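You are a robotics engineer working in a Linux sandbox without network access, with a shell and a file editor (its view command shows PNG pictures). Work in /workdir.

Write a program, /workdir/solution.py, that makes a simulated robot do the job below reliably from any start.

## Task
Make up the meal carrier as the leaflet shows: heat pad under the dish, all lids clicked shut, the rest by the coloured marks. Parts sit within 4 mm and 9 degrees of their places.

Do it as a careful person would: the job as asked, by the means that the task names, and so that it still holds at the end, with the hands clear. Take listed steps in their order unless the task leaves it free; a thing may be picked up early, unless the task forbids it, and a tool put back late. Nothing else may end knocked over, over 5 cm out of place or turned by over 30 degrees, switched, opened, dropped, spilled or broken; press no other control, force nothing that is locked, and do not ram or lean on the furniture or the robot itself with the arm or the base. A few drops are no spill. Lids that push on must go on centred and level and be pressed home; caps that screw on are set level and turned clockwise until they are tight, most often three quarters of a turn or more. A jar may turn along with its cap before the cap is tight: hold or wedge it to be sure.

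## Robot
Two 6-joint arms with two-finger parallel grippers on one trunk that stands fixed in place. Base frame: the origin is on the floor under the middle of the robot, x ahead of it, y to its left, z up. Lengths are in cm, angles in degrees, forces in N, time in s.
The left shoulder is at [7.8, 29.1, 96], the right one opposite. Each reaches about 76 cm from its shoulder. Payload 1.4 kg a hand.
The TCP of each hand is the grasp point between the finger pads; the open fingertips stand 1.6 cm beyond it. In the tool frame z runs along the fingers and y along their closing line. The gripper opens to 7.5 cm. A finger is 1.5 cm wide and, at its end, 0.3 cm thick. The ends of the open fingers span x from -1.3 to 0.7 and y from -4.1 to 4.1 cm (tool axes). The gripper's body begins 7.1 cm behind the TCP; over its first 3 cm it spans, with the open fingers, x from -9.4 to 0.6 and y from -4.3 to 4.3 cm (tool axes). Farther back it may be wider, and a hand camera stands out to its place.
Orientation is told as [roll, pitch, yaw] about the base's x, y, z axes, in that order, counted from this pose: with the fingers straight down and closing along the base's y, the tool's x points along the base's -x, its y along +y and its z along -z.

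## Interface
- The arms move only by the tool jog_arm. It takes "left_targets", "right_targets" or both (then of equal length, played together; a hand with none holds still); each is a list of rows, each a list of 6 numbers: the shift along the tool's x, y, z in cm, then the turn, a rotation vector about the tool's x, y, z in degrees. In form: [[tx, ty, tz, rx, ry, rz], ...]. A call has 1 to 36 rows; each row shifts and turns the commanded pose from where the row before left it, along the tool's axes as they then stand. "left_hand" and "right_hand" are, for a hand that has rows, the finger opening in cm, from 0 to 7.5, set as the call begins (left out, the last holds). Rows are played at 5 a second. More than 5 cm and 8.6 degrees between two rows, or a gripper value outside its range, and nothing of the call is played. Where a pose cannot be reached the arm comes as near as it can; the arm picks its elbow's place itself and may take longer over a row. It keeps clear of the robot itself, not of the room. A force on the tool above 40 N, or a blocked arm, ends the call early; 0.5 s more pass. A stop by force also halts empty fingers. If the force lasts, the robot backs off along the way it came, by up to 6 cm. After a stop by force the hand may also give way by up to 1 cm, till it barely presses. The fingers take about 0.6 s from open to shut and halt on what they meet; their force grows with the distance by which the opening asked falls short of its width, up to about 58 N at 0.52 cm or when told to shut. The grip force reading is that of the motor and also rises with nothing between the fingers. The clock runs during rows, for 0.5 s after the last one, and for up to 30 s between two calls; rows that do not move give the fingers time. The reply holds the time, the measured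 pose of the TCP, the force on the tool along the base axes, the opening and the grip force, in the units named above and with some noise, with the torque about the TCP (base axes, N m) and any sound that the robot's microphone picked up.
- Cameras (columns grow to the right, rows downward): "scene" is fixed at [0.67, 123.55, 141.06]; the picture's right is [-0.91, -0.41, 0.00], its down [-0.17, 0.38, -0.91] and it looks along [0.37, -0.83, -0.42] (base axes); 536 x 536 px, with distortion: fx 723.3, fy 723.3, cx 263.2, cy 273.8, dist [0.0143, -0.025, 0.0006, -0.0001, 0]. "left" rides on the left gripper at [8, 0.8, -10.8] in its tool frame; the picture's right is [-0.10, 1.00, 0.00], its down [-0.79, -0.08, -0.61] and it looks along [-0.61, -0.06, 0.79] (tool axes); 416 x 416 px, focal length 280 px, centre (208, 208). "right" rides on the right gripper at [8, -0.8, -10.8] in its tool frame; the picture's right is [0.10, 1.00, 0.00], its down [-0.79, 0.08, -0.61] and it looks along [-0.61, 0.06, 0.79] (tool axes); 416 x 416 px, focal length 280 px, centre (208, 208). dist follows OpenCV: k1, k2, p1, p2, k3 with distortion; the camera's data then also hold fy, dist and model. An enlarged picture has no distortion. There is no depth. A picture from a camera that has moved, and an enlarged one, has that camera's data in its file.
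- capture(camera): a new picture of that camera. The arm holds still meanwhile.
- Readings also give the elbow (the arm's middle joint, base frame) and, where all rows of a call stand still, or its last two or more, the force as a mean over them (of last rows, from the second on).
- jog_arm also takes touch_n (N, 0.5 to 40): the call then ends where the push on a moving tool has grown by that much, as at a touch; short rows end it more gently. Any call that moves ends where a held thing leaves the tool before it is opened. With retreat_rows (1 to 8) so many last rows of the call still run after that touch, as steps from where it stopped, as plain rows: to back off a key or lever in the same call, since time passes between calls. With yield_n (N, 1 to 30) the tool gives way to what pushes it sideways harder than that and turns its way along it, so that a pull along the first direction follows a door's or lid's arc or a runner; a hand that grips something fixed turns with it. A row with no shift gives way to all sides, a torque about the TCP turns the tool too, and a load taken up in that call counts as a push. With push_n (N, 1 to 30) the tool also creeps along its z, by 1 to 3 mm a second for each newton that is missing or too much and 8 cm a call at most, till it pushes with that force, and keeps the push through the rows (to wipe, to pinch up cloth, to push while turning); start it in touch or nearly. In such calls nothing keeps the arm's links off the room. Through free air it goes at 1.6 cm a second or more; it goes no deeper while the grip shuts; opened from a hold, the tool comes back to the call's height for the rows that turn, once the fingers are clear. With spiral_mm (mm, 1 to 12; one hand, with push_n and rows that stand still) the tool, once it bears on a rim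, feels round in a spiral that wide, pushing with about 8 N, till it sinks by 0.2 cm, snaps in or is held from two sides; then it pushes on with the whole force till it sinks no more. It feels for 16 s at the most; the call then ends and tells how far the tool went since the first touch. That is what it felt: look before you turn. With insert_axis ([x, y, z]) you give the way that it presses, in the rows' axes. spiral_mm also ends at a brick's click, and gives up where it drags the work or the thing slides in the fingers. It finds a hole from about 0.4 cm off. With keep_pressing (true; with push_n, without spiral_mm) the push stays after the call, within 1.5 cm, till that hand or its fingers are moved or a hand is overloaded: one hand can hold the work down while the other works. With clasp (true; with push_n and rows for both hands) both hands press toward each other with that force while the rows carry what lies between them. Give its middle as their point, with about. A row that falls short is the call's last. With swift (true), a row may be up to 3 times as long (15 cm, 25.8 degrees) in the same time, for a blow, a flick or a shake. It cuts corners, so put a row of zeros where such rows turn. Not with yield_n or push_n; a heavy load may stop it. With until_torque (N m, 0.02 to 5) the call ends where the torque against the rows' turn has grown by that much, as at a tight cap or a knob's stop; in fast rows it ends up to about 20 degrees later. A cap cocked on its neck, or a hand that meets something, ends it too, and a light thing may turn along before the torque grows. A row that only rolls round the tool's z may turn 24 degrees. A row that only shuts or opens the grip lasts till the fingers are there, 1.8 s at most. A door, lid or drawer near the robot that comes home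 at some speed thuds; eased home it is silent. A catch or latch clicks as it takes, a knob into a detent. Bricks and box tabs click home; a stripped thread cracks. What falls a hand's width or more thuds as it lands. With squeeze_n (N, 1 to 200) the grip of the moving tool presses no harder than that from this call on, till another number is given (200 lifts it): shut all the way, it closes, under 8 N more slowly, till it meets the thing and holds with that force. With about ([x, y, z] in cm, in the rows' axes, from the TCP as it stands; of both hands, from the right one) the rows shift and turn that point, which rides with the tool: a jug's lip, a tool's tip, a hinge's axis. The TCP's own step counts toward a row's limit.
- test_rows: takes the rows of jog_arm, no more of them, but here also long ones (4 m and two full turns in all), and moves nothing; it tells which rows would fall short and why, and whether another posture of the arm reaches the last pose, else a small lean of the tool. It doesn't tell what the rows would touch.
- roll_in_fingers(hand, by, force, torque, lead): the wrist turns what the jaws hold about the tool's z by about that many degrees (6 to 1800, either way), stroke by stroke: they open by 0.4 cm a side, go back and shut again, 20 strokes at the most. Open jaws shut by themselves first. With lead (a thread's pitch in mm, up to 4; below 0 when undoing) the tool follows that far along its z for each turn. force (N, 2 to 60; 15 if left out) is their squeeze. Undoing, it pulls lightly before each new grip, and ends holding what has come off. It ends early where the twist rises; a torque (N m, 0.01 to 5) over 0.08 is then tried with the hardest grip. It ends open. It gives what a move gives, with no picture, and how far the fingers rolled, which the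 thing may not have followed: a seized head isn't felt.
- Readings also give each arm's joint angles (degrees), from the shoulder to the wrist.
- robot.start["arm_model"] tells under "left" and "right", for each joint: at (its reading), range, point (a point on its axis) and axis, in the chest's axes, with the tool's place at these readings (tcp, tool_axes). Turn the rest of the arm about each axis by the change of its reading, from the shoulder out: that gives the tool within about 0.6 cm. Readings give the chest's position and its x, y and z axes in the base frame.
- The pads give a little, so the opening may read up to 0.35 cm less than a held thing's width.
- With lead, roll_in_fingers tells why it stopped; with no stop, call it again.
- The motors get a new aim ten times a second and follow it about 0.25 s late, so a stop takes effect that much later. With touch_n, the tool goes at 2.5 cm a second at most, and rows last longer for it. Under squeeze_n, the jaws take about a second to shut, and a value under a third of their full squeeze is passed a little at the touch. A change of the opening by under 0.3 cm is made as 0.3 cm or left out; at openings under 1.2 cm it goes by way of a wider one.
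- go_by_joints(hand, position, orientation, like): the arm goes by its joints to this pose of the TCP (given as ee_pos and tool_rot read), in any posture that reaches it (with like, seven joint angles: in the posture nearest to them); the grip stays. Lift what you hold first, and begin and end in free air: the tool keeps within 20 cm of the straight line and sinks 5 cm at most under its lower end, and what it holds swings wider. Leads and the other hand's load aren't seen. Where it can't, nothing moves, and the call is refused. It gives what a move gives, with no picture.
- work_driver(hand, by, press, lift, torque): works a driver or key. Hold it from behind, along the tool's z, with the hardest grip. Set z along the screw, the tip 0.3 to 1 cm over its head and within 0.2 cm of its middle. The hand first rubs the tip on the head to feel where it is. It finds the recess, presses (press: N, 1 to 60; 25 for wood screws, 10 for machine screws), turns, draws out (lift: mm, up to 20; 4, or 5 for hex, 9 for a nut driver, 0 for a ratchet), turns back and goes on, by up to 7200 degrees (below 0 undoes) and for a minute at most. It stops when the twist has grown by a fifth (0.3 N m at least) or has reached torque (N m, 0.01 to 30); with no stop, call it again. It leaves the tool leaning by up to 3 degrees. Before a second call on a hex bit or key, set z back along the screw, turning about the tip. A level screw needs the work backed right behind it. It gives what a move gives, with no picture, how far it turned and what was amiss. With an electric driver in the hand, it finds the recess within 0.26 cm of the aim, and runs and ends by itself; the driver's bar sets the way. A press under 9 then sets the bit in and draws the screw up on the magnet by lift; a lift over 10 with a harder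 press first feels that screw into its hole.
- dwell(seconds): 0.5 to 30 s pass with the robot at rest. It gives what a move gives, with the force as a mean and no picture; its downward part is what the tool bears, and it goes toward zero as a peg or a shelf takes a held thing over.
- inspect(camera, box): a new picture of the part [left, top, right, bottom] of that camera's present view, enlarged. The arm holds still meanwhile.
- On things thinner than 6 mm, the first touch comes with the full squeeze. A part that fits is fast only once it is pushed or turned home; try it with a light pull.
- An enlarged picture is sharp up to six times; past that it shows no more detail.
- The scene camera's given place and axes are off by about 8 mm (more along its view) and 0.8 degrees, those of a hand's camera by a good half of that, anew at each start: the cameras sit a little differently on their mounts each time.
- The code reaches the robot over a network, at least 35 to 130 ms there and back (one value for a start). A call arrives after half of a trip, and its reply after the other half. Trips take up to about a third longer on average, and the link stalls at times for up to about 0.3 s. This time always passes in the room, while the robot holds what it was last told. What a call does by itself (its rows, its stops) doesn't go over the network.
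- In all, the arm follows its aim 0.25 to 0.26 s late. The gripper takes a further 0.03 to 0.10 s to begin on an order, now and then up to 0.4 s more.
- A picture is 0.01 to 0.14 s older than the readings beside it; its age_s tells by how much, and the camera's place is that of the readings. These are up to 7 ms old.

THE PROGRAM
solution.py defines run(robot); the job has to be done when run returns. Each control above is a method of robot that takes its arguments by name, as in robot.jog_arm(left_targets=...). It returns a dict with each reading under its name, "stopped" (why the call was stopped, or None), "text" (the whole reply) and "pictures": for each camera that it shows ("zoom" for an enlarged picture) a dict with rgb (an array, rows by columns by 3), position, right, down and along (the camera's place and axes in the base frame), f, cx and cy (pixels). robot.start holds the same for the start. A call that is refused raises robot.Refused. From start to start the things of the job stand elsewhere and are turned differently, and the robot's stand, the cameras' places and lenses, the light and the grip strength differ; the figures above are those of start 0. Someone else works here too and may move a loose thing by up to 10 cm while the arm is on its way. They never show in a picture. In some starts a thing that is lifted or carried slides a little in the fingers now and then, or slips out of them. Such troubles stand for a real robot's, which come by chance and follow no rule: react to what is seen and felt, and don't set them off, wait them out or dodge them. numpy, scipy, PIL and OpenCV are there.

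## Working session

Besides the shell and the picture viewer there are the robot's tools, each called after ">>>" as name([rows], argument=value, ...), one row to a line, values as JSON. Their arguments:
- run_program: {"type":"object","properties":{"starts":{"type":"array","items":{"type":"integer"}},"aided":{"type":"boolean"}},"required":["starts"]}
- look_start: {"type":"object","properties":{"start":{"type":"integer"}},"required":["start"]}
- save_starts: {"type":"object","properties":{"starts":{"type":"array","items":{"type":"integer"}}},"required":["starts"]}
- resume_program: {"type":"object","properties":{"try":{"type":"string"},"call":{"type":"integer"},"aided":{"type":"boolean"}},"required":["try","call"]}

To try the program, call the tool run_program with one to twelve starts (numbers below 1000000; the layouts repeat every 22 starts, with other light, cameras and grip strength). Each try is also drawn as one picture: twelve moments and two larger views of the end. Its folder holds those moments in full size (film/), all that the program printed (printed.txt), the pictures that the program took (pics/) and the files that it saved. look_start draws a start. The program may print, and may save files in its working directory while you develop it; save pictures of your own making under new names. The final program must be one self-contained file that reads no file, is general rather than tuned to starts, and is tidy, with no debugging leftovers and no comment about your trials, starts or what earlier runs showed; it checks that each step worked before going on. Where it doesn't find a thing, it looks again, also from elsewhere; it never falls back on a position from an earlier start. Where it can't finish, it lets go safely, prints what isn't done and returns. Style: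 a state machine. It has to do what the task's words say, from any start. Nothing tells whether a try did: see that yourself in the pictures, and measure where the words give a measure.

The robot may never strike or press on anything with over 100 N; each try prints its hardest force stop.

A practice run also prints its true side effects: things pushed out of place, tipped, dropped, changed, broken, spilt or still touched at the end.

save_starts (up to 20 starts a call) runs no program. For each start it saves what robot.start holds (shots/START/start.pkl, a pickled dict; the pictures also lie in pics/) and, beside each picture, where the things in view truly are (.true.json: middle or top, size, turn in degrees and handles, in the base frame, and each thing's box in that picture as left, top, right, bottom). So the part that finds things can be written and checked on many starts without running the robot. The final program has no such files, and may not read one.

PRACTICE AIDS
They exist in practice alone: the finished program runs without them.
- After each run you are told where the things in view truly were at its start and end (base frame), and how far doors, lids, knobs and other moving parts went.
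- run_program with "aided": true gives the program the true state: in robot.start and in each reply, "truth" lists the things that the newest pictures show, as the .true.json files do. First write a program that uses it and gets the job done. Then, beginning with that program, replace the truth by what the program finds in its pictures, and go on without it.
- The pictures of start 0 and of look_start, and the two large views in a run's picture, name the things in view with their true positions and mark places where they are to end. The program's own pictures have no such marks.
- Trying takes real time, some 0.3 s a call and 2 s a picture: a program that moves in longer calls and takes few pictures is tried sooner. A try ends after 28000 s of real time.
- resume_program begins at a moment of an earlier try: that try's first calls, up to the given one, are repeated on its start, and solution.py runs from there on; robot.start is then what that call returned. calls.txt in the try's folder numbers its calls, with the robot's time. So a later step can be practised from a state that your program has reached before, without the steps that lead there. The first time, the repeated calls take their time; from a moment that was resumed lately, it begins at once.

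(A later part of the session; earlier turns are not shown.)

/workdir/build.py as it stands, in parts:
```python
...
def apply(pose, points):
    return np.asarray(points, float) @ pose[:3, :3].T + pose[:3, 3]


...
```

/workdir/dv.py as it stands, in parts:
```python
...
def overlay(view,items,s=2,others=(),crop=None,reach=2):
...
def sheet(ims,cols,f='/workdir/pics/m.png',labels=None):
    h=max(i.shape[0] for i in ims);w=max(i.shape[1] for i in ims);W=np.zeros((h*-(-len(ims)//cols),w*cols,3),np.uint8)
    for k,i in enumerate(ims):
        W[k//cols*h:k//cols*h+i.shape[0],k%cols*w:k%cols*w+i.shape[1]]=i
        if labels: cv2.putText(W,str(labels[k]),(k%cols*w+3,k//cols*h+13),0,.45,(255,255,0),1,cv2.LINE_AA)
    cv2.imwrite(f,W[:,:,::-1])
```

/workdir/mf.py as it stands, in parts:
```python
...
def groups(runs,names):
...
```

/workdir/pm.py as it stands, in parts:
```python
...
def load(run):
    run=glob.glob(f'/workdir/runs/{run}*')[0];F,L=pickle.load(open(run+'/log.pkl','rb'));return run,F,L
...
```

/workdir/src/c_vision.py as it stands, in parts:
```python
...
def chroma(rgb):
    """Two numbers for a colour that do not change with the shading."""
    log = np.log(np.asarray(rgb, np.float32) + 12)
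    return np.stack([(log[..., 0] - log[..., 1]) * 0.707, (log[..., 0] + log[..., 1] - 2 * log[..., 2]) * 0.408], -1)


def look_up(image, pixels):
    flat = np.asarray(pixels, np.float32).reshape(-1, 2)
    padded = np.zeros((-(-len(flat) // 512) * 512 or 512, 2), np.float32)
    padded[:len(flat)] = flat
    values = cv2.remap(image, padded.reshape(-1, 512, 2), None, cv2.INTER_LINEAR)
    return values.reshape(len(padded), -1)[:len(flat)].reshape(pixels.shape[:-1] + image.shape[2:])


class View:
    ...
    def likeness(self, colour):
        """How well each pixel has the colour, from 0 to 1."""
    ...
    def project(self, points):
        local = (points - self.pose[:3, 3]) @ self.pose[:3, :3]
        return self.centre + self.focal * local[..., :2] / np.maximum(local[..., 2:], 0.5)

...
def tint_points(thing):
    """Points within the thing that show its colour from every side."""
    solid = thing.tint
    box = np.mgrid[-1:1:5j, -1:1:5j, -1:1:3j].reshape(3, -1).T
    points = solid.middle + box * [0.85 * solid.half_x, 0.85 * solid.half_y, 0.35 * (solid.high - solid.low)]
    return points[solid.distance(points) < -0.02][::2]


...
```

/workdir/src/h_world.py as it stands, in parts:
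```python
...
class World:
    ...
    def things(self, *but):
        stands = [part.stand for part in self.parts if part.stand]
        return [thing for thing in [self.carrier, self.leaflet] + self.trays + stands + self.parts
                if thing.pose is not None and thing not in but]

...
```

```bash
cd /workdir; cat src/g_plan.py src/h_world.py
```

```text
# ---------------------------------------------------------------- planning

@lru_cache(maxsize=None)
def hand_cloud(opening):
    """Balls (x, y, z, radius) that cover the hand, in the tool frame."""
    balls = []
    for z in np.r_[1.6:-2:-0.45, -2.5:-7:-0.8]:
        back, front, thick = (np.interp(-z, -FINGER_CUTS[:, 0], FINGER_CUTS[:, k]) for k in (1, 2, 3))
        for x in np.linspace(back, front, int((front - back) / 0.8) + 2):
            balls += [(x, side * (opening / 2 + y), z, 0.05 * max(-z, 0)) for side in (1, -1) for y in (0, thick)]
    rail = max(4.3, opening / 2 + 2.6)
    for x in np.linspace(-9.9, 0.9, 9):
        balls += [(x, y, -6.8, 0.6) for y in np.linspace(-rail, rail, 9)] + [(x, y, -9, 0.6) for y in (-rail, rail)]
    balls += [(-4.4, 0, z, 4.2) for z in range(-12, -24, -3)]
    balls += [(x, 0, -12.9, 2.2) for x in (1, 3, 5, 7)] + [(9.2, y, -12.4, 2.1) for y in (-0.9, 0.9)]
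    return np.array(balls)


def thing_cloud(thing, pose):
    """Balls that cover a thing which has the given pose."""
    rims = [np.linspace(solid.corners[:52:3], solid.corners[-52::3], int(solid.high - solid.low) + 2)
            for solid in thing.solids if not isinstance(solid, Loaf)] or [thing.solids[0].corners[::5]]
    points = apply(pose, np.vstack([rim.reshape(-1, 3) for rim in rims]))
    return np.c_[points, np.zeros(len(points))]


def gaps(balls, pose, things):
    """How far the balls, carried by the pose, are from the table and from each solid near them."""
    points, radii = apply(pose, balls[:, :3]), balls[:, 3]
    result = [np.min(points[:, 2] - radii) - TABLE]
    for thing in things:
        near = np.linalg.norm(points - thing.pose[:3, 3], axis=1) - radii < thing.bound + 2
        if near.any():
            local = apply(inverse(thing.pose), points[near])
            result += [np.min(solid.distance(local) - radii[near]) for solid in thing.solids]
    return np.array(result)


def route(arm, goal, things, load=None):
    """The lowest clear way of the hand and its load to the goal: up, across and down."""
    start, balls = arm.tool, hand_cloud(round(arm.width + 0.4, 1))
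    balls = balls if load is None else np.vstack([balls, load])
    for level in np.arange(min(start[2, 3], goal[2, 3], 22), 24, 1.5):
        first, last = (shift(z=max(level - pose[2, 3], 0)) @ pose for pose in (start, goal))
        across = arm.path(first, last, 3.0)
        probes = [arm.nearest(first)] + [q for a, b in zip([arm.nearest(first)] + across, across) for q in ((a + b) / 2, b)]
        if all(gaps(balls, arm.tool_at(q), things).min() > 1.3 for q in probes):
            break
    up = arm.path(start, first, 2.0) if first[2, 3] > start[2, 3] + 0.1 else []
    down = arm.path(last, goal, 2.0) if last[2, 3] > goal[2, 3] + 0.1 else []
    return up + across + down


TIP = shift(0.3, 0, 1.6)


class Grip:
    """The TCP's pose on a part, with the cost of its oddities."""

    def __init__(self, hold, yaw, tilt, twist=0, slide=0):
        self.hold, self.twist = hold, twist
        height = hold.height + 0.36 * abs(math.sin(math.radians(tilt)))
        place = apply(turn("z", yaw), (slide, 0, height)) + (*hold.at, 0)
        self.pose = hand_pose(place, yaw - twist, tilt) @ inverse(TIP)
        self.settled = hand_pose(place, yaw, tilt) @ inverse(TIP)
        self.opening = min(hold.width / math.cos(math.radians(twist)) + 0.04 * abs(twist) + 1.7, OPEN - 0.1)
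        self.cost = ((tilt - 20) / 45) ** 2 + abs(twist) / 12 + abs(slide) / 8


def grips(part):
    for hold in part.holds:
        for yaw in hold.yaws or (0,):
            for tilt in range(0, 46, 5):
                yield Grip(hold, yaw, tilt)
                if hold.slide and tilt >= 30:
                    yield from (Grip(hold, yaw, tilt, twist, hold.slide) for twist in range(-25, 26, 5))


def turns(part):
    """The turns after which the part looks the same."""
    return [turn("z", yaw) for yaw in range(0, 360, part.period or 10)]


def pose_cost(arm, tool, opening, things, rise):
    """How awkward a pose of the hand is: near the end of its reach, twisted, or close to things."""
    q = arm.solve(tool, 1)
    margin = min(arm.kin.margin(q), arm.kin.margin(arm.solve(shift(z=rise) @ tool, 1)))
    if margin < 2:
        return math.inf
    crowding = np.exp(-np.maximum(gaps(hand_cloud(round(opening, 1)), tool, things), -2) / 0.3).sum()
    return 1.5 * math.exp(-margin / 7) + (q[4] / 60) ** 2 + (q[5] / 200) ** 2 + 2 * crowding


def best_turn(arm, part, pose, grip_pose, opening, things, rise):
    """Of the part's like poses, the one that suits the hand best, with its cost."""
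    things = [thing for thing in things if np.linalg.norm(thing.pose[:2, 3] - pose[:2, 3]) < thing.bound + 22]
    outward = pose[:2, 3] - (arm.base @ arm.kin.shoulder)[:2, 3]
    options = [(math.inf, pose)]
    for like in turns(part):
        tool = pose @ like @ grip_pose
        if (tool[1, 1] * outward[0] - tool[0, 1] * outward[1]) / np.linalg.norm(outward) > -0.5:
            options.append((pose_cost(arm, tool, opening, things, rise), pose @ like))
    return min(options, key=lambda option: option[0])


class Transfer:
    """The best way for one arm to take a part from one pose to another."""

    def __init__(self, arm, part, source, target, things, depth):
        self.arm, self.target, self.cost = arm, target, math.inf
        self.depth, self.entry = depth, min(depth, part.entry)
        standing = copy.copy(part)
        standing.pose = source
        for grip in grips(part):
            take, _ = best_turn(arm, part, source, grip.pose, grip.opening, things + [standing], 5)
            if grip.cost + take < self.cost:
                put, _ = best_turn(arm, part, target, grip.settled, grip.hold.width + 0.8, things, depth + 2)
                if grip.cost + take + put < self.cost:
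                    self.cost, self.grip = grip.cost + take + put, grip


# ---------------------------------------------------------------- what is where

class Unfinished(Exception):
    """The job can't go on."""


SPARE_SPOTS = [shift(*ROUND_POCKETS[name][1]) for name in ("jam", "butter")]
LEVEL = spread(0.6, 0.6, 0.05, 0.2, 0.2, 8)
ASKEW = spread(0.6, 0.6, 0.5, 10, 10, 8)


def grid(x, y, half_x, half_y, step=0.3):
    return np.mgrid[x - half_x:x + half_x:step, y - half_y:y + half_y:step, 0:1].reshape(3, -1).T


class World:
    """The arms, the things on the table, and the looking that keeps their poses up to date."""

    def __init__(self, robot):
        self.arms = [Arm(robot, "left"), Arm(robot, "right")]
        self.side = SideCamera(robot)
        self.carrier = make_carrier()
        self.parts = make_parts(self.carrier)
        self.trays = [make_tray(), make_tray()]
        self.leaflet = make_leaflet()

    def things(self, *but):
        stands = [part.stand for part in self.parts if part.stand]
        return [thing for thing in [self.carrier, self.leaflet] + self.trays + stands + self.parts
                if thing.pose is not None and thing not in but]

    def colour_balance(self, views):
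        """The gains that give the carrier's top its known grey in these views."""
        top = grid(0, 0, 12, 17, 1)
        top = top[self.carrier.distance(top - (0, 0, 0.7)) < -0.69]
        pixels = [view.project(top) for view in views]
        greys = [look_up(view.rgb, spots)[look_up(view.free, spots) > 0.9] for view, spots in zip(views, pixels)]
        return np.array(GREY) / np.median(np.vstack(greys), axis=0)

    def find_carrier(self, arm):
        """Sets the arm's place in the world from its picture of the whole carrier; says whether it was one."""
        view = arm.view()
        ahead = view.pose[:2, 3] + 22 * view.pose[:2, 2] / np.linalg.norm(view.pose[:2, 2])
        guess = search_carrier(view, ahead, (arm.base @ arm.kin.shoulder)[2, 3] - np.arange(6, 27, 2))
        fit = Fit(self.carrier, guess, spread(2, 2, 2, 4, 4, 4), [view], reaches=(12, 9, 6, 4, 3, 2))
        if fit.hits < 250 or fit.quality < 0.6:
            return False
        arm.rebase(inverse(upright(fit.pose, fit.pose[2, 3])))
        return arm.register(arm.view(), self.carrier, [], (16, 12, 9, 6, 4, 3, 2, 2)).quality > 0.6

    def calibrate(self, arm):
        """Measures the camera's mount, the arm's place and errors, and the camera's colour cast."""
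        side = arm.side
        pictures = [arm.robot.start["pictures"][arm.hand]]
        for y, yaw, tilt in ((28, 0, 10), (12, -20, 15), (0, -30, 15), (-10, -35, 15), (20, -10, 25), (5, -20, 5)):
            arm.move(hand_pose((35, side * y, 100), side * yaw, tilt))
            arm.photograph()
            pictures.append(arm.picture)
            if len(pictures) > 2 and arm.find_fingers(pictures) and self.find_carrier(arm):
                break
        else:
            raise Unfinished("the carrier was not found")
        views = []
        for x, y, z, yaw, tilt, lean in ((-4, 10, 13, -15, 15, 0), (3, 6, 11, -25, 32, 0), (-3, -4, 11, -35, 20, 8),
                                         (-7, 5, 11, -80, 8, 0), (-2, 12, 13, -65, 22, -8), (-6, 2, 13, 10, 10, 0)):
            arm.move(hand_pose((x, side * y, z), side * yaw, tilt, side * lean))
            view = arm.photograph()
            if arm.register(view, self.carrier, [], (14, 9, 6, 4, 3, 2, 2, 2)).quality > 0.55:
                views.append(view)
        for bend in (27, 19, 11):
            poses = [hand_pose((x, side * 20, 10), side * -65, 25) for x in np.arange(-10, 16, 0.2)]
            arm.move(min(poses, key=lambda pose: abs(arm.solve(pose, 1)[ELBOW] - arm.kin.straight - bend)))
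            arm.register(arm.photograph(), self.carrier, [], (16, 12, 9, 6, 4, 3, 2, 2))
        if len(views) < 3:
            raise Unfinished("the %s arm could not be calibrated" % arm.hand)
        arm.balance = self.colour_balance(views)

    def side_view(self, place, size):
        view = self.side.enlarge(place, size)
        for arm in self.arms:
            arm.mask(view, finger_pieces(arm.width) + HAND_PIECES, int(250 / size))
        return view

    def calibrate_side(self):
        """Measures the side camera's place and colour cast."""
        self.side.pose = self.arms[0].base @ self.side.pose
        for size in (52, 80):
            view = self.side_view((0, 0, 0), size)
            fit = Fit(self.carrier, search_carrier(view, (0, 0), np.arange(-3, 4)), spread(3, 3, 3, 3, 3, 3), [view],
                      reaches=(14, 10, 7, 5, 3, 2, 2, 2))
            if fit.quality > 0.55:
                view.pose = self.side.pose = inverse(fit.pose) @ self.side.pose
                self.side.balance = self.colour_balance([view])
                return
        raise Unfinished("the scene camera does not show the carrier")

    def follow_carrier(self, pose):
        """Makes the carrier's new pose the world frame; what is not on it stays behind."""
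        change = inverse(pose)
        for thing in self.things(self.carrier):
            if np.any(np.abs(thing.pose[:2, 3]) > (13, 18)):
                thing.pose = change @ thing.pose
        for arm in self.arms:
            arm.rebase(change)
        self.side.pose = change @ self.side.pose

    def seek_carrier(self):
        """Looks with the side camera whether the carrier has been moved."""
        view = self.side_view((0, 0, 0), 64)
        others = [part for part in self.parts if part.done]
        stayed, moved = (Fit(self.carrier, guess, LEVEL, [view], others, (10, 7, 5, 3, 2, 2))
                         for guess in (np.eye(4), search_carrier(view, (0, 0), [0])))
        best = moved if moved.hits > 1.2 * stayed.hits else stayed
        if best.quality > 0.45:
            self.follow_carrier(upright(best.pose, 0))

    def look(self, arm):
        """A view from the hand."""
        view = arm.photograph()
        fit = arm.register(view, self.carrier, self.things(), (8, 6, 4, 3, 2, 2))
        if fit.count > 120 and fit.quality < 0.45:
            self.seek_carrier()
            view = arm.view()
            arm.register(view, self.carrier, self.things(), (16, 12, 8, 6, 4, 3, 2, 2))
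        return view

    def look_twice(self, arm, place):
        """A view from the hand, and one from the side on a place over the carrier."""
        near, side = self.look(arm), self.side_view(place, 24)
        fit = Fit(self.carrier, np.eye(4), spread(0.1, 0.1, 0.02, 0.02, 0.02, 0.2), [side], self.things(), (6, 4, 2, 2))
        if fit.hits > 60 and fit.quality > 0.45:
            side.pose = self.side.pose = inverse(fit.pose) @ self.side.pose
        return [near, side]

    def views_on(self, arm, place):
        """Views from above on the table round a place."""
        outward = np.asarray(place[:2]) - (arm.base @ arm.kin.shoulder)[:2, 3]
        views = []
        for swing, back, tilt in ((30, 6, 15), (0, 13, 8), (-35, 6, 15)):
            yaw = math.degrees(math.atan2(outward[1], outward[0])) + arm.side * swing
            position = apply(shift(*place[:2]) @ turn("z", yaw), (-min(back, np.linalg.norm(outward) - 26), 0, 16))
            arm.follow(route(arm, hand_pose(position, yaw, tilt), self.things()), grip=OPEN)
            views.append(self.look(arm))
        return views

    def survey_views(self, arm):
        views = []
        for x, y, z, yaw, tilt in ((-10, 30, 16, 0, 3), (0, 29, 15, 10, 20), (3, 38, 15, 0, 22), (-3, 36, 15, -45, 15)):
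            arm.move(hand_pose((x, arm.side * y, z), arm.side * yaw, tilt))
            views.append(self.look(arm))
        return views

    def park(self, arm):
        """Takes the arm out of the other's way, and out of the side camera's view."""
        arm.follow(route(arm, arm.base @ hand_pose((26, arm.side * 42, 107), arm.side * 25, 25), self.things()))

    def on_floor(self, places):
        """The places, each at the height of what a thing would stand on there."""
        places = np.c_[places[:, :2], np.full(len(places), TABLE)]
        for floor, height in [(tray, TRAY_FLOOR) for tray in self.trays] + [(self.carrier, 0)]:
            if floor.pose is not None:
                local, body = np.abs(apply(inverse(floor.pose), places)), floor.solids[0]
                places[(local[:, 0] < body.half_x) & (local[:, 1] < body.half_y), 2] = height
        return places

    def is_free(self, thing, pose):
        """Whether no known part is in the way of the thing at this pose."""
        if thing in self.trays:
            return True
        balls = thing_cloud(thing, pose)
        balls = np.vstack([balls, (balls + balls.mean(axis=0)) / 2])
        others = self.things(self.carrier, self.leaflet, thing, *self.trays, *thing.belongings())
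        return all(other.distance(balls[:, :3]).min() > -0.35 for other in others)

    def confirm(self, thing, guess, covariance, views):
        """A thing's pose by views whose own poses are only roughly known, and how well they show it."""
        others, corners = self.things(), apply(guess, thing.solids[0].corners)
        showing = [view for view in views if look_up(view.free, view.project(corners)).mean() > 0.15]
        pose = Fit(thing, guess, covariance, showing, others, (5, 3, 3)).pose
        fits = [Fit(thing, pose, spread(0.2, 0.2, 0.1, 0.3, 0.3, 2), [view], others, (4, 2)) for view in showing]
        return pose, sum(fit.hits for fit in fits), sum(fit.count for fit in fits)

    def claim(self, thing, views, places, covariances=(LEVEL,)):
        """The pose at which the views show the thing best, with its merit; that is 0 where they don't show it."""
        claims, tried = [(0, None)], []
        yaws = np.arange(-thing.period / 2, thing.period / 2, min(10, 40 / thing.bound)) if thing.period else [0]
        found = search(thing, views, places, [turn("z", yaw) for yaw in yaws], self.things())
        for score, guess in found:
            if score < found[0][0] / 2 or len(tried) == 4:
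                break
            if any(np.linalg.norm(guess[:3, 3] - place) < 1.5 for place in tried) or not self.is_free(thing, guess):
                continue
            tried.append(guess[:3, 3])
            for covariance in covariances:
                pose, hits, count = self.confirm(thing, guess, covariance, views)
                quality = hits / max(count, 40) - 0.1 * (covariance is not LEVEL)
                if quality > 0.55 and score * quality > 0.04:
                    claims.append((score * quality, pose))
        return max(claims, key=lambda claim: claim[0])

    def claim_part(self, part, sightings):
        """A part's best claim; it stands in its holder as long as that has not been found elsewhere."""
        thing, foot = part, 0
        if part.stand and part.stand.pose is None:
            thing = Thing(part.name, part.solids + part.stand.solids, part.lines + part.stand.lines, tint=part.tint)
            foot = part.stand.solids[0].low
        return max((self.claim(thing, views, places - (0, 0, foot)) for views, places in sightings), key=lambda claim: claim[0])

    def recognise(self, sightings):
        """Finds the parts that have no pose, the surest first. A sighting is some views and the places they show."""
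        while True:
            claims = {part: self.claim_part(part, sightings) for part in self.parts if part.pose is None}
            if not any(merit for merit, _ in claims.values()):
                return
            for part, (merit, pose) in sorted(claims.items(), key=lambda item: -item[1][0]):
                if merit and self.is_free(part, pose):
                    part.pose = pose
                    if part.stand and part.stand.pose is None:
                        part.stand.pose = pose.copy()

    def survey(self, arm, views):
        """Finds the tray on the arm's side, and gives the sighting of it."""
        tray = self.trays[self.arms.index(arm)]
        tray.pose = None
        tray.pose = self.claim(tray, views, grid(0, arm.side * 34, 7, 6, 0.4) + (0, 0, TABLE))[1]
        return views, self.on_floor(grid(0, arm.side * 35, 17, 16))

    def plan(self, part):
        """The next move for a part: into its seat, or to a spare spot from which it can be put there."""
        things, seat = self.things(part), part.host.pose @ part.seat

        def best(source, target, depth):
            return min((Transfer(arm, part, source, target, things, depth) for arm in self.arms), key=lambda way: way.cost)

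        transfer = best(part.pose, seat, part.depth)
        spots = [spot for spot in SPARE_SPOTS if self.is_free(part, spot)]
        if transfer.cost > 3.5 and spots and not part.period and not part.stand:
            first = best(part.pose, spots[0], 0)
            if first.cost + best(spots[0], seat, part.depth).cost + 0.5 < transfer.cost:
                return first
        if transfer.cost == math.inf:
            raise Unfinished("the %s is out of reach" % part.name)
        return transfer
```

```bash
cd /workdir; cat src/i_job.py; cat dev.py mf.py f1.py pm.py lg.py tx.py
```

```text
# ---------------------------------------------------------------- the job

FINGERTIP = shift(0.6, 0, 1.6)


def loose_about(pose, pivot, *deviations):
    """The covariance of a pose that may shift along the pivot's axes and turn about them."""
    lever = np.kron(np.eye(2), pivot[:3, :3])
    lever[:3, 3:] = np.radians(np.cross(pivot[:3, :3].T, pose[:3, 3] - pivot[:3, 3])).T
    return lever @ spread(*deviations) @ lever.T


class Job:
    """The state machine. Each state is a method that returns the next one."""

    def __init__(self, robot):
        self.world = World(robot)
        self.arm = self.part = self.transfer = self.held = self.goal = None
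        self.misses = 0

    def survey(self):
        world, sightings = self.world, []
        for arm in world.arms:
            world.calibrate(arm)
            sightings.append(world.survey(arm, world.survey_views(arm)))
            world.park(arm)
        world.calibrate_side()
        world.recognise(sightings)
        lids = [part for part in world.parts if part.name == "snap lid" and part.pose is not None]
        for lid, pose in zip(lids, sorted((lid.pose for lid in lids), key=lambda pose: pose[1, 3])):
            lid.pose = pose
        return self.choose

    def choose(self):
        part = self.part = next((part for part in self.world.parts if not part.done), None)
        if part is None:
            return self.review
        part.tries += 1
        if part.tries > 8:
            raise Unfinished("the %s could not be put in" % part.name)
        if part.pose is None:
            return self.find
        self.transfer = self.world.plan(part)
        self.use(self.transfer.arm)
        return self.approach

    def use(self, arm):
        if self.arm not in (None, arm):
            self.world.park(self.arm)
        self.arm = arm

    def find(self):
        raise Unfinished("the %s was not found" % self.part.name)

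    def grasp_pose(self):
        grip = self.transfer.grip
        return best_turn(self.arm, self.part, self.part.pose, grip.pose, grip.opening, self.world.things(), 5)[1] @ grip.pose

    def approach(self):
        """Looks at the part from just above it."""
        arm, part, grip = self.arm, self.part, self.transfer.grip
        above = shift(z=part.height - grip.hold.height + 1.6) @ self.grasp_pose()
        arm.follow(route(arm, above, self.world.things()), grip=grip.opening)
        fit = locate(part, part.pose, LEVEL, [self.world.look(arm)], self.world.things())
        if fit.quality < 0.5:
            part.pose = None
            return self.find
        moved = np.linalg.norm(fit.pose[:3, 3] - part.pose[:3, 3])
        part.pose = fit.pose
        return self.approach if moved > 0.8 else self.grasp

    def grasp(self):
        arm, part, grip = self.arm, self.part, self.transfer.grip
        goal = self.grasp_pose()
        over = shift(z=part.height - grip.hold.height + 0.8) @ goal
        arm.follow(arm.path(arm.tool, over, 1.0) + arm.path(over, shift(z=0.1) @ goal, 1.0))
        arm.settle(TIP, goal @ TIP, 0.15, (-0.12, 0.22))
        arm.shut(part.squeeze)
        self.held = inverse(arm.tool) @ goal @ inverse(grip.settled)
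        self.held[1, 3] = inverse(grip.settled)[1, 3]
        return self.lift if self.grips_well() else self.let_go

    def grips_well(self):
        width = self.transfer.grip.hold.width
        return max(width - 0.6, 0.5 * width) < self.arm.width < width + 0.5

    def see_held(self, views, twist=0):
        """Measures how the part sits in the fingers; says whether it is there."""
        frame = self.arm.tool
        loose = loose_about(frame @ self.held, frame @ TIP, 0.4, 0.1, 0.4, 2 + twist / 3, 5, 3 + twist / 2)
        fit = locate(self.part, frame @ self.held, loose, views, self.world.things())
        if fit.quality > 0.45:
            self.held, self.part.pose = inverse(frame) @ fit.pose, fit.pose
        return fit.quality > 0.45

    def lift(self):
        arm, part = self.arm, self.part
        start = arm.tool @ self.held
        for height in np.arange(0.8, part.stand.height + 0.5, 0.8) if part.stand else ():
            arm.creep(self.held, shift(z=height) @ start)
        arm.move(shift(z=2 + (part.stand.height if part.stand else 0)) @ start @ inverse(self.held), 1.2)
        part.pose = arm.tool @ self.held
        return self.carry if self.see_held([self.world.look(arm)], abs(self.transfer.grip.twist)) else self.let_go

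    def let_go(self):
        self.arm.release(self.transfer.grip.opening)
        self.arm.rise(self.part.height + 1)
        self.held = self.part.pose = None
        return self.find

    def carry(self):
        arm, part, transfer = self.arm, self.part, self.transfer
        things = self.world.things(part)
        self.goal = best_turn(arm, part, transfer.target, inverse(self.held), arm.width + 0.8, things, transfer.depth + 2)[1]
        hover = shift(z=transfer.depth + 1.4) @ self.goal @ inverse(self.held)
        arm.follow(route(arm, hover, things, thing_cloud(part, self.held)))
        self.misses, arm.heard = 0, ""
        return self.aim

    def aim(self):
        """Measures the part against its seat, and brings it just above that."""
        arm, part, transfer, world = self.arm, self.part, self.transfer, self.world
        part.pose = arm.tool @ self.held
        views = world.look_twice(arm, part.pose[:3, 3])
        if not self.see_held(views):
            return self.let_go
        if transfer.depth and part.host is not world.carrier:
            host = Fit(part.host, part.host.pose, spread(0.2, 0.2, 0.03, 0.2, 0.2, 1.5), views, world.things())
            if host.quality > 0.5:
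                self.goal = host.pose @ inverse(part.host.pose) @ self.goal
                part.host.pose = host.pose
        for rim in sorted({transfer.depth, transfer.entry}, reverse=True):
            tolerance = 0.06 if rim == transfer.entry > 0 else 0.25
            arm.settle(self.held, shift(z=rim) @ self.goal, tolerance, (0.2, 0.65), self.turning())
        return self.insert

    def turning(self):
        return self.part.bound if self.part.period else 0

    def height(self):
        return (self.arm.tool @ self.held)[2, 3] - self.goal[2, 3]

    def insert(self):
        """Enters by the shoulder alone, whose way is sure, and goes on down till the part stops."""
        arm, entry = self.arm, self.transfer.entry
        for _ in range(3):
            if self.height() > entry - 0.12:
                arm.follow(arm.q + np.outer((0.5, 1), arm.slant(self.held)[1]) * (self.height() - entry + 0.35), False)
        while 0.08 < self.height() < entry + 0.1:
            step = min(0.8 if self.height() > entry - 1 else 1.6, self.height() + 0.3)
            if arm.creep(self.held, shift(z=self.height() - step) @ self.goal, self.turning()) > -0.15:
                break
        if self.height() < (0.65 if self.part.snaps else 0.3):
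            return self.release
        self.misses += 1
        if self.misses > 4:
            raise Unfinished("the %s does not go in" % self.part.name)
        arm.rise(self.transfer.depth + 1.2 - self.height())
        return self.aim

    def release(self):
        arm, part = self.arm, self.part
        part.pose = arm.tool @ self.held
        arm.release(self.transfer.grip.hold.width + 0.9)
        arm.rise(part.height - self.transfer.grip.hold.height + 1.6)
        self.held = None
        return self.check

    def check(self):
        """Looks whether the part has come to rest where it should."""
        part = self.part
        views, things = self.world.look_twice(self.arm, part.pose[:3, 3]), self.world.things()
        seated = Fit(part, self.goal, spread(0.2, 0.2, 0.3 if part.snaps else 0.04, 0.3, 0.3, 2), views, things,
                     (6, 4, 3, 2, 2, 2), upright(part.pose, self.goal[2, 3]))
        free = Fit(part, part.pose, spread(0.3, 0.3, 0.3, 4, 4, 4), views, things, (8, 5, 3, 2, 2, 2))
        if max(seated.quality, free.quality) < 0.45:
            part.pose = None
            return self.find
        miss = difference(seated.pose, self.goal)
        if seated.quality < 0.8 * free.quality or math.hypot(*miss[:2]) > 0.35 or lean_of(seated.pose) > 4:
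            part.pose = free.pose
        elif not self.transfer.depth:
            part.pose = seated.pose
        elif part.snaps:
            part.pose = seated.pose
            return self.press
        else:
            part.pose, part.done = upright(seated.pose, self.goal[2, 3]), miss[2] < 0.25
        return self.choose

    def press(self):
        """Presses a lid home with both fingertips, to either side of its middle."""
        arm, part = self.arm, self.part
        goal = arm.tool @ FINGERTIP
        goal[:3, 3] = apply(part.pose, (0, 0, part.solids[0].high))
        arm.stay(1, grip=3.0)
        arm.settle(FINGERTIP, goal, 0.12, (0.1, 0.6))
        for force in (24, 30, 35):
            if "snap" not in arm.heard:
                arm.stay(20, push_n=force, insert_axis=(-arm.tool[2, :3]).tolist())
        arm.back_off(1.5)
        arm.rise(1.5)
        fit = Fit(part, part.pose, spread(0.2, 0.2, 0.3, 2, 2, 2), self.world.look_twice(arm, part.pose[:3, 3]),
                  self.world.things())
        part.pose = fit.pose
        part.done = "snap" in arm.heard
        return self.choose

    def recover(self):
        """Goes on after a stopped move."""
        if self.held is None:
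            return self.choose
        return self.lift if self.grips_well() else self.let_go

    def review(self):
        self.use(None)


def run(robot):
    job = Job(robot)
    state = job.survey
    while state:
        state = state()
import sys,pickle,time,json,glob,os
sys.path.insert(0,'/workdir')
from build import *
import build
np.set_printoptions(precision=2,suppress=True,linewidth=200)
_s=open('/workdir/dv.py').read();exec(_s[_s.index('def loadpic'):])
# model fitting on logged views
from dev import *
import pm,time
from scipy.optimize import minimize
def groups(runs,names):
    T=pm.things();G=[]
    for r in runs:
        run,F,L=pm.load(r);seen=set();kind={n:k for n,k,_,_ in L}
        last={}
        for f in F:
            if f['name'] in names: last[(f['name'],f['call'])]=f
        for (n,c),f in last.items():
            if kind[c]=='inspect': continue
            fs=[f]+([last[n,c+1]] if (n,c+1) in last and kind[c+1]=='inspect' else [])
            G.append(dict(run=r,call=c,name=n,views=[pm.view(run,x) for x in fs],pose=f['pose'],guess=f['guess'],others=pm.others(f,T),old=(f['hits'],f['count'])))
    return G
def resid(th,g,pose):
    R=[]
    for v in g['views']:
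        e=Edges(th,pose,v,g['others'])
        if len(e.points): d,ok=e.measure(pose,v,2);R.append(np.where(ok,d,2.5))
    return np.concatenate(R) if R else np.zeros(0)
def score(mk,G,cov=spread(.3,.3,.3,3,3,3)):
    s=[]
    for g in G:
        th=mk(g['name']);f=Fit(th,g['pose'],cov,g['views'],g['others'],(2,2));r=resid(th,g,f.pose);s.append(np.mean(1/(1+(r/.6)**2)))
    return np.mean(s)
def descend(mk,p,steps,G,rounds=2):
    best=score(lambda n:mk(n,**p),G);print('start',round(best,3))
    for k in range(rounds):
        for key,st in steps.items():
            for sg in (1,-1):
                moved=False
                while True:
                    q=dict(p);q[key]=round(p[key]+sg*st/(1+k),3);s=score(lambda n:mk(n,**q),G)
                    if s>best+5e-4: best,p,moved=s,q,True
                    else: break
                if moved: break
        print(round(best,3),p,flush=True)
    return p
from mf import *
T=pm.things();G=groups(['020_start1','020_start2','020_start3'],['custard pot','pea pot','soup pot']);G=[g for g in G if len(g['views'])==2]
for g in G:
    t=time.time();f=locate(T[g['name']],g['guess'],spread(.4,.4,.7,4,4,1),g['views'],g['others']);g['pose']=f.pose
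    print(g['run'],g['call'],g['name'],g['old'],f.hits,f.count,f.pose[:3,3],round(lean_of(f.pose),1),round(time.time()-t,1))
pickle.dump([g['pose'] for g in G],open('f1.pkl','wb'))
from dev import *
def load(run):
    run=glob.glob(f'/workdir/runs/{run}*')[0];F,L=pickle.load(open(run+'/log.pkl','rb'));return run,F,L
def things():
    C=make_carrier();T={p.name:p for p in make_parts(C)};T['carrier']=C;T['tray']=make_tray();T['leaflet']=make_leaflet();T['holder']=T['peg'].stand;return T
def view(run,f):
    p=pickle.load(open(f"{run}/v{f['call']}.pkl",'rb'));p['rgb']=cv2.imdecode(p['rgb'],1);v=View(p,f['view'],f['balance'])
    v.free=np.unpackbits(f['free'])[:v.free.size].reshape(v.free.shape).astype(np.float32);return v
def others(f,T):
    o=[]
    for n,p in f['others']: t=copy.copy(T[n]);t.pose=p;o.append(t)
    return o
if __name__=='__main__':
    T=things();ims=[];lab=[];size=int(os.environ.get('S',500))
    for a in sys.argv[1:]:
        if '_' in a: run,F,L=load(a);continue
        c,_,n=a.partition(':');fs=[f for f in F if f['call']==int(c)]
        if n:
            f=[f for f in fs if f['name'].startswith(n)][-1];ims.append(overlay(view(run,f),[(T[f['name']],f['pose'])],4,others(f,T),size))
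        else:
            v=view(run,fs[-1]);last={f['name']:f for f in fs}
            ims.append(cv2.resize(overlay(v,[(T[n],np.eye(4) if n=='carrier' else f['pose']) for n,f in last.items()],2,[o for o in others(fs[-1],T) if o.name not in last]),(size,size),interpolation=cv2.INTER_AREA))
        lab.append(a)
    sheet(ims,int(os.environ.get('C',3)),labels=lab)
import sys,re,glob
# lg.py run first last [width]
run=glob.glob(f'/workdir/runs/{sys.argv[1]}*')[0];a=int(sys.argv[2]);b=int(sys.argv[3]) if len(sys.argv)>3 else 9999;n=0
for l in open(run+'/log.txt'):
    m=re.match(r'\[(\d+) ',l)
    if m: n=int(m.group(1))
    if a<=n<=b:
        l=re.sub(r' sag .*','',l);l=re.sub(r' r=\d+','',l);l=re.sub(r'(?<![\d])0\.','.',l);l=re.sub(r' +',' ',l).replace('[ ','[').replace(' ]',']')
        print(l.rstrip()[:170])
import sys,re,pm,collections
for r in sys.argv[1:]:
    run,F,L=pm.load(r);last=None
    for n,k,kw,rep in L:
        if k in('capture','inspect'): continue
        ex=[l for l in rep['text'].split('\n') if not re.match(r'(left_|right_|time_s|chest |left joints allow|right joints allow)',l) and l.strip()]
        key=[re.sub(r'\d+','',e) for e in ex]
        if key!=last and ex or 'push_n' in kw:
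            h='left' if 'left_targets' in kw or kw.get('hand')=='left' else 'right'
            print(r,n,h,*[f'{a}={b}' for a,b in kw.items() if a in('push_n','spiral_mm')],[e[:200] for e in ex],rep[h+'_ee_pos'],rep.get(h+'_mean force',rep[h+'_ft_force']))
        last=key
```

```bash
cd /workdir; cat dv.py | sed -n '/def loadpic/,$p'; python3 f1.py; S=390 C=4 python3 pm.py 020_start1 201:cus 202:cus 258:soup 259:soup 272:soup 273:soup 2>&1 | tail -3
```

```text
def loadpic(f):
    d=json.load(open(f.replace('.png','.json')));d['rgb']=cv2.imread(f)[:,:,::-1].copy();return d
def campose(p):
    C=np.eye(4);u,_,v=np.linalg.svd(np.c_[p['right'],p['down'],p['along']]);C[:3,:3]=u@v;C[:3,3]=p['position'];return C
def overlay(view,items,s=2,others=(),crop=None,reach=2):
    im=cv2.resize((view.rgb*(.75+.25*view.free[...,None])).clip(0,255).astype(np.uint8),None,fx=s,fy=s,interpolation=cv2.INTER_CUBIC);A=[]
    for th,pose in items:
        e=Edges(th,pose,view,[o for o in others if o is not th])
        if not len(e.points): continue
        px,n=e.pixels(pose,view);d,ok=e.measure(pose,view,reach);A.append(px)
        for p,nn,dd,o in zip(px,n,d,ok):
            cv2.circle(im,tuple((((p+.5)*s-.5)*16).round().astype(int).tolist()),16 if s<4 else 22,(0,255,0) if o and abs(dd)<.8 else (255,255,0) if o else (255,0,0),-1,cv2.LINE_AA,4)
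    if crop and A:
        A=np.vstack(A);c=(A.min(0)+A.max(0))/2*s;h=max(np.ptp(A,axis=0).max()*s*.65,20)
        im=cv2.resize(cv2.getRectSubPix(im,(int(2*h),int(2*h)),tuple(map(float,c))),(crop,crop),interpolation=cv2.INTER_AREA)
    elif crop: im=cv2.resize(im,(crop,crop))
    return im
def sheet(ims,cols,f='/workdir/pics/m.png',labels=None):
    h=max(i.shape[0] for i in ims);w=max(i.shape[1] for i in ims);W=np.zeros((h*-(-len(ims)//cols),w*cols,3),np.uint8)
    for k,i in enumerate(ims):
        W[k//cols*h:k//cols*h+i.shape[0],k%cols*w:k%cols*w+i.shape[1]]=i
        if labels: cv2.putText(W,str(labels[k]),(k%cols*w+3,k//cols*h+13),0,.45,(255,255,0),1,cv2.LINE_AA)
    cv2.imwrite(f,W[:,:,::-1])
020_start1 201 custard pot (96, 152) 89 142 [ 7.89 -2.75  1.81] 4.3 0.6
020_start1 209 custard pot (170, 243) 113 170 [ 8.74 -2.82 -2.27] 1.2 0.6
020_start1 222 pea pot (110, 171) 86 146 [-4.05 -8.84  1.76] 0.8 0.1
020_start1 231 pea pot (239, 318) 167 239 [-3.8  -8.11 -0.04] 0.8 0.3
020_start1 243 pea pot (88, 171) 68 132 [8.54 5.25 1.62] 0.4 0.2
020_start1 258 pea pot (78, 171) 50 155 [8.77 5.34 0.93] 4.3 0.2
020_start1 272 pea pot (84, 148) 54 151 [8.81 5.3  1.02] 3.1 0.1
020_start1 282 pea pot (175, 263) 102 177 [ 8.77  5.29 -2.29] 0.6 0.2
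020_start1 295 soup pot (80, 141) 76 127 [ 8.33 13.65  1.63] 2.1 0.6
020_start1 306 soup pot (83, 151) 87 134 [ 9.14 13.48  1.51] 0.6 0.6
020_start1 314 soup pot (70, 134) 70 118 [ 9.01 13.42  1.24] 3.3 0.6
020_start1 323 soup pot (198, 267) 109 184 [ 8.94 13.62 -2.22] 1.3 0.5
020_start2 173 custard pot (57, 146) 105 166 [ 8.28 -2.67  0.8 ] 4.9 0.5
020_start3 185 custard pot (123, 183) 91 137 [ 8.35 -3.26  1.1 ] 1.1 0.6
020_start3 196 custard pot (184, 262) 109 174 [ 8.89 -2.74 -2.28] 0.8 0.6
020_start3 206 pea pot (111, 196) 97 155 [-4.31 -8.38  1.22] 1.3 0.1
020_start3 214 pea pot (248, 338) 178 246 [-3.85 -8.19 -0.05] 0.4 0.3
020_start3 226 pea pot (102, 159) 88 141 [8.51 5.27 1.9 ] 1.1 0.1
020_start3 241 pea pot (193, 260) 110 172 [ 8.77  5.32 -2.29] 0.6 0.2
020_start3 253 soup pot (125, 195) 114 156 [-4.19 -8.34  0.96] 2.2 0.5
020_start3 261 soup pot (250, 338) 183 248 [-3.77 -8.21 -0.05] 0.5 0.8
020_start3 272 soup pot (111, 156) 92 143 [ 8.48 13.66  1.43] 0.5 0.6
020_start3 282 soup pot (197, 275) 116 185 [ 8.95 13.44 -2.22] 0.7 0.7
    f=[f for f in fs if f['name'].startswith(n)][-1];ims.append(overlay(view(run,f),[(T[f['name']],f['pose'])],4,others(f,T),size))
      ~~~~~~~~~~~~~~~~~~~~~~~~~~~~~~~~~~~~~~~~~~^^^^
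IndexError: list index out of range
```

```bash
cd /workdir; cat > f2.py <<'E'
from mf import *
T=pm.things();G=groups(['020_start1','020_start2','020_start3'],['custard pot','pea pot','soup pot']);G=[g for g in G if len(g['views'])==2]
P=pickle.load(open('f1.pkl','rb'));ims=[];lab=[]
for i in map(int,sys.argv[1:]):
    g=G[i]
    for v in g['views']: ims.append(overlay(v,[(T[g['name']],P[i])],4,g['others'],390));lab.append(f"{g['run']} {g['call']}")
sheet(ims,4,labels=lab)
E
python3 f2.py 0 5 6 12 17 9
```

```text
(no output)
```

View /workdir/pics/m.png

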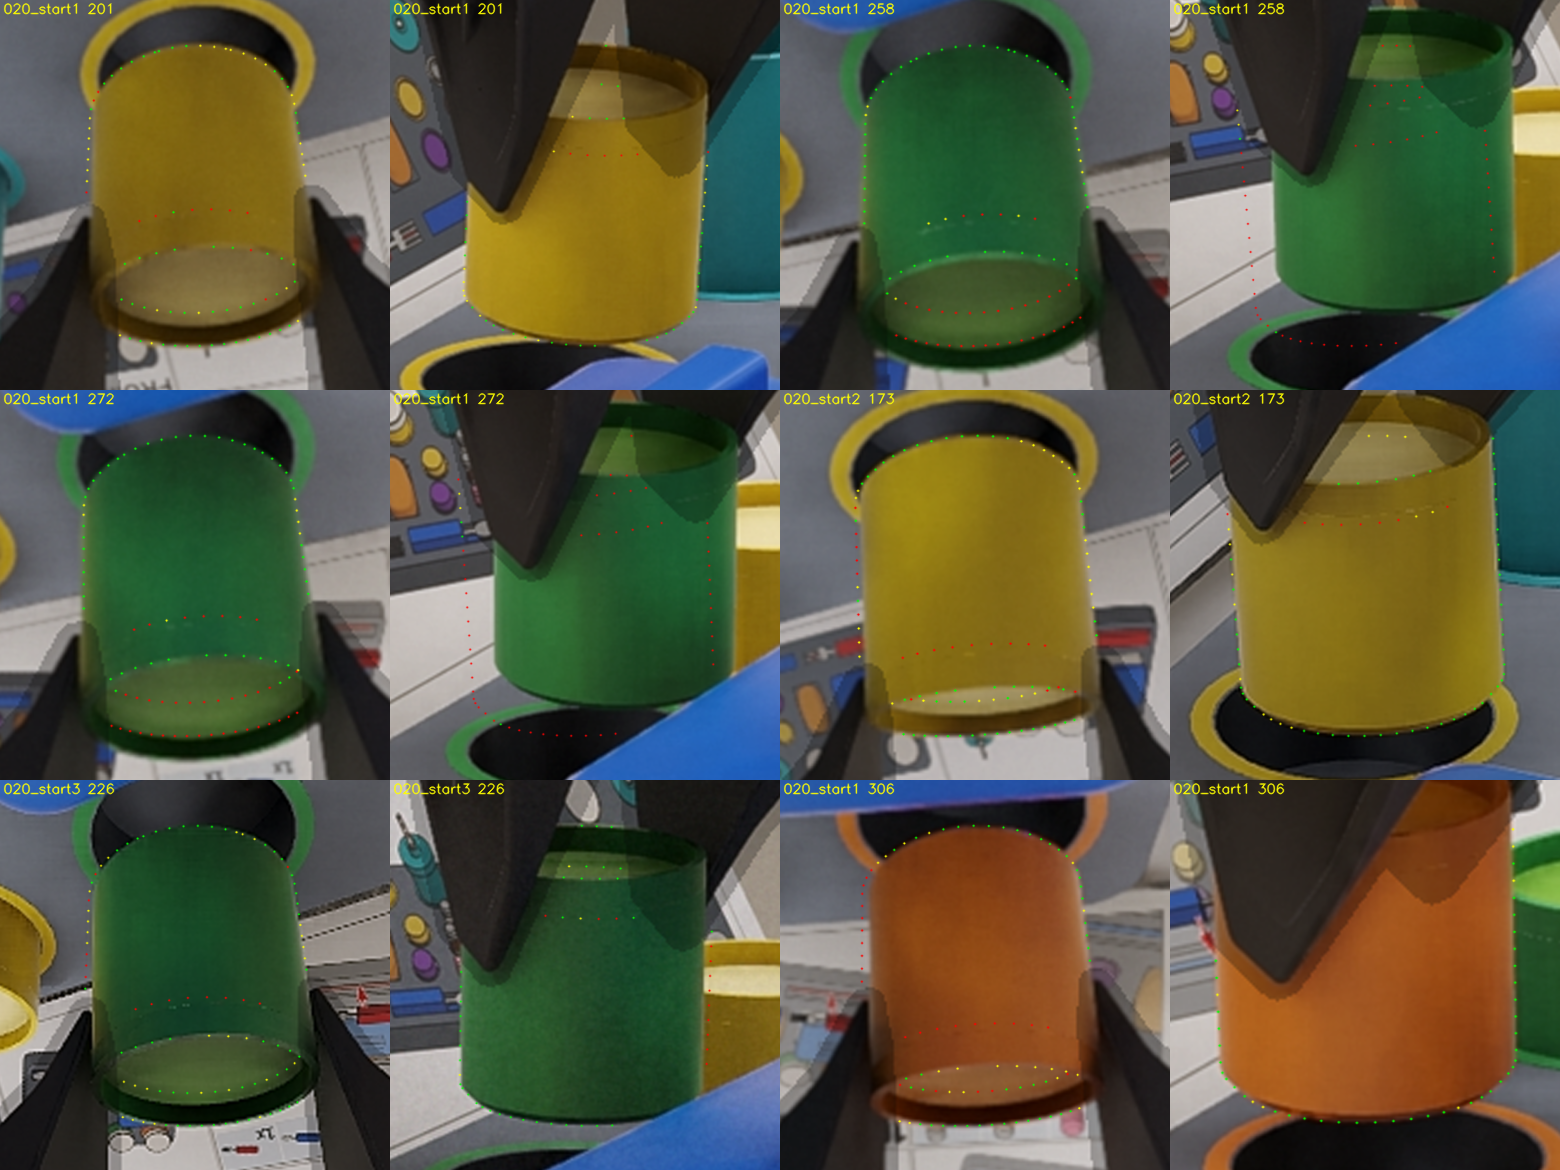

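```bash
cd /workdir; cat > f3.py <<'E'
from mf import *
T=pm.things();names=[n for n in T if n not in('carrier','tray','leaflet','holder')]
G=groups(['020_start1','020_start2','020_start3'],names)
import collections
R=collections.defaultdict(list)
for g in G:
    th=T[g['name']]
    if th.tint.colour is None: continue
    for k,v in enumerate(g['views']):
        px=v.project(apply(g['pose'],tint_points(th)));ok=look_up(v.free,px)>.9
        if ok.sum()>3: R[g['name'],g['run'],k].append(np.r_[np.median(look_up(v.rgb,px)[ok],axis=0),np.median(look_up(v.likeness(th.tint.colour),px)[ok])])
for k in sorted(R): m=np.median(R[k],axis=0);print(k,len(R[k]),m[:3].round(),chroma(m[:3]),chroma(T[k[0]].tint.colour),round(m[3],2))
E
python3 f3.py
```

```text
('cup', '020_start1', 0) 5 [35. 80. 83.] [-0.48 -0.3 ] [-0.55 -0.34] 0.99
('cup', '020_start1', 1) 3 [34. 90. 89.] [-0.57 -0.32] [-0.55 -0.34] 1.0
('cup', '020_start2', 0) 4 [41. 94. 96.] [-0.49 -0.3 ] [-0.55 -0.34] 0.99
('cup', '020_start2', 1) 2 [35. 84. 90.] [-0.51 -0.34] [-0.55 -0.34] 1.0
('cup', '020_start3', 0) 5 [36. 94. 97.] [-0.56 -0.35] [-0.55 -0.34] 1.0
('cup', '020_start3', 1) 3 [29. 86. 95.] [-0.61 -0.42] [-0.55 -0.34] 1.0
('cup lid', '020_start1', 0) 4 [47. 91. 90.] [-0.4  -0.22] [-0.55 -0.34] 0.96
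('cup lid', '020_start1', 1) 2 [ 50. 107. 107.] [-0.46 -0.27] [-0.55 -0.34] 0.66
('cup lid', '020_start3', 0) 4 [50. 96. 94.] [-0.39 -0.21] [-0.55 -0.34] 0.7
('cup lid', '020_start3', 1) 2 [ 44. 100. 101.] [-0.49 -0.29] [-0.55 -0.34] 0.99
('custard pot', '020_start1', 0) 4 [151. 122.  21.] [0.14 1.22] [0.09 0.87] 0.99
('custard pot', '020_start1', 1) 2 [118. 118.  86.] [0.   0.23] [0.09 0.87] 0.5
('custard pot', '020_start2', 0) 3 [134. 108.  23.] [0.14 1.09] [0.09 0.87] 0.99
('custard pot', '020_start2', 1) 1 [130. 107.  25.] [0.12 1.03] [0.09 0.87] 1.0
('custard pot', '020_start3', 0) 4 [135. 105.  19.] [0.16 1.19] [0.09 0.87] 0.99
('custard pot', '020_start3', 1) 2 [ 92.  96. 105.] [-0.03 -0.08] [0.09 0.87] 0.48
('dish', '020_start1', 0) 5 [162. 124.  54.] [0.18 0.69] [0.17 0.78] 0.97
('dish', '020_start1', 1) 3 [177. 143.  76.] [0.14 0.54] [0.17 0.78] 0.71
('dish', '020_start2', 0) 5 [155. 122.  59.] [0.15 0.6 ] [0.17 0.78] 0.97
('dish', '020_start2', 1) 3 [147. 116.  63.] [0.15 0.53] [0.17 0.78] 0.91
('dish', '020_start3', 0) 5 [185. 149.  73.] [0.14 0.6 ] [0.17 0.78] 0.98
('dish', '020_start3', 1) 3 [179. 153. 120.] [0.1  0.24] [0.17 0.78] 0.0
('dish lid', '020_start1', 0) 5 [ 55. 102. 166.] [-0.37 -0.58] [-0.4  -0.72] 0.85
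('dish lid', '020_start1', 1) 3 [ 64. 107. 181.] [-0.32 -0.58] [-0.4  -0.72] 0.92
('dish lid', '020_start2', 0) 5 [ 61.  98. 157.] [-0.29 -0.52] [-0.4  -0.72] 0.85
('dish lid', '020_start2', 1) 3 [ 60.  94. 150.] [-0.28 -0.5 ] [-0.4  -0.72] 0.9
('dish lid', '020_start3', 0) 6 [ 51.  93. 161.] [-0.36 -0.61] [-0.4  -0.72] 0.88
('dish lid', '020_start3', 1) 3 [ 65. 102. 167.] [-0.28 -0.53] [-0.4  -0.72] 0.9
('heat pad', '020_start1', 0) 4 [138.  40.  36.] [0.75 0.49] [0.76 0.5 ] 1.0
('heat pad', '020_start1', 1) 2 [137.  39.  34.] [0.76 0.52] [0.76 0.5 ] 0.99
('heat pad', '020_start2', 0) 4 [150.  52.  49.] [0.66 0.42] [0.76 0.5 ] 1.0
('heat pad', '020_start2', 1) 2 [125.  38.  35.] [0.72 0.46] [0.76 0.5 ] 1.0
('heat pad', '020_start3', 0) 4 [142.  47.  42.] [0.68 0.45] [0.76 0.5 ] 1.0
('heat pad', '020_start3', 1) 2 [128.  45.  44.] [0.63 0.37] [0.76 0.5 ] 0.49
('pea pot', '020_start1', 0) 10 [32. 89. 45.] [-0.59  0.13] [-0.23  0.53] 0.0
('pea pot', '020_start1', 1) 6 [37. 92. 46.] [-0.53  0.17] [-0.23  0.53] 0.0
('pea pot', '020_start3', 0) 8 [33. 89. 45.] [-0.57  0.14] [-0.23  0.53] 0.0
('pea pot', '020_start3', 1) 4 [32. 73. 38.] [-0.46  0.16] [-0.23  0.53] 0.0
('soup pot', '020_start1', 0) 6 [134.  70.  26.] [0.4  0.87] [0.29 0.93] 0.68
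('soup pot', '020_start1', 1) 4 [158.  84.  31.] [0.4  0.89] [0.29 0.93] 0.78
('soup pot', '020_start3', 0) 8 [144.  75.  25.] [0.41 0.94] [0.29 0.93] 0.81
('soup pot', '020_start3', 1) 4 [118.  66.  25.] [0.36 0.82] [0.29 0.93] 0.53
```

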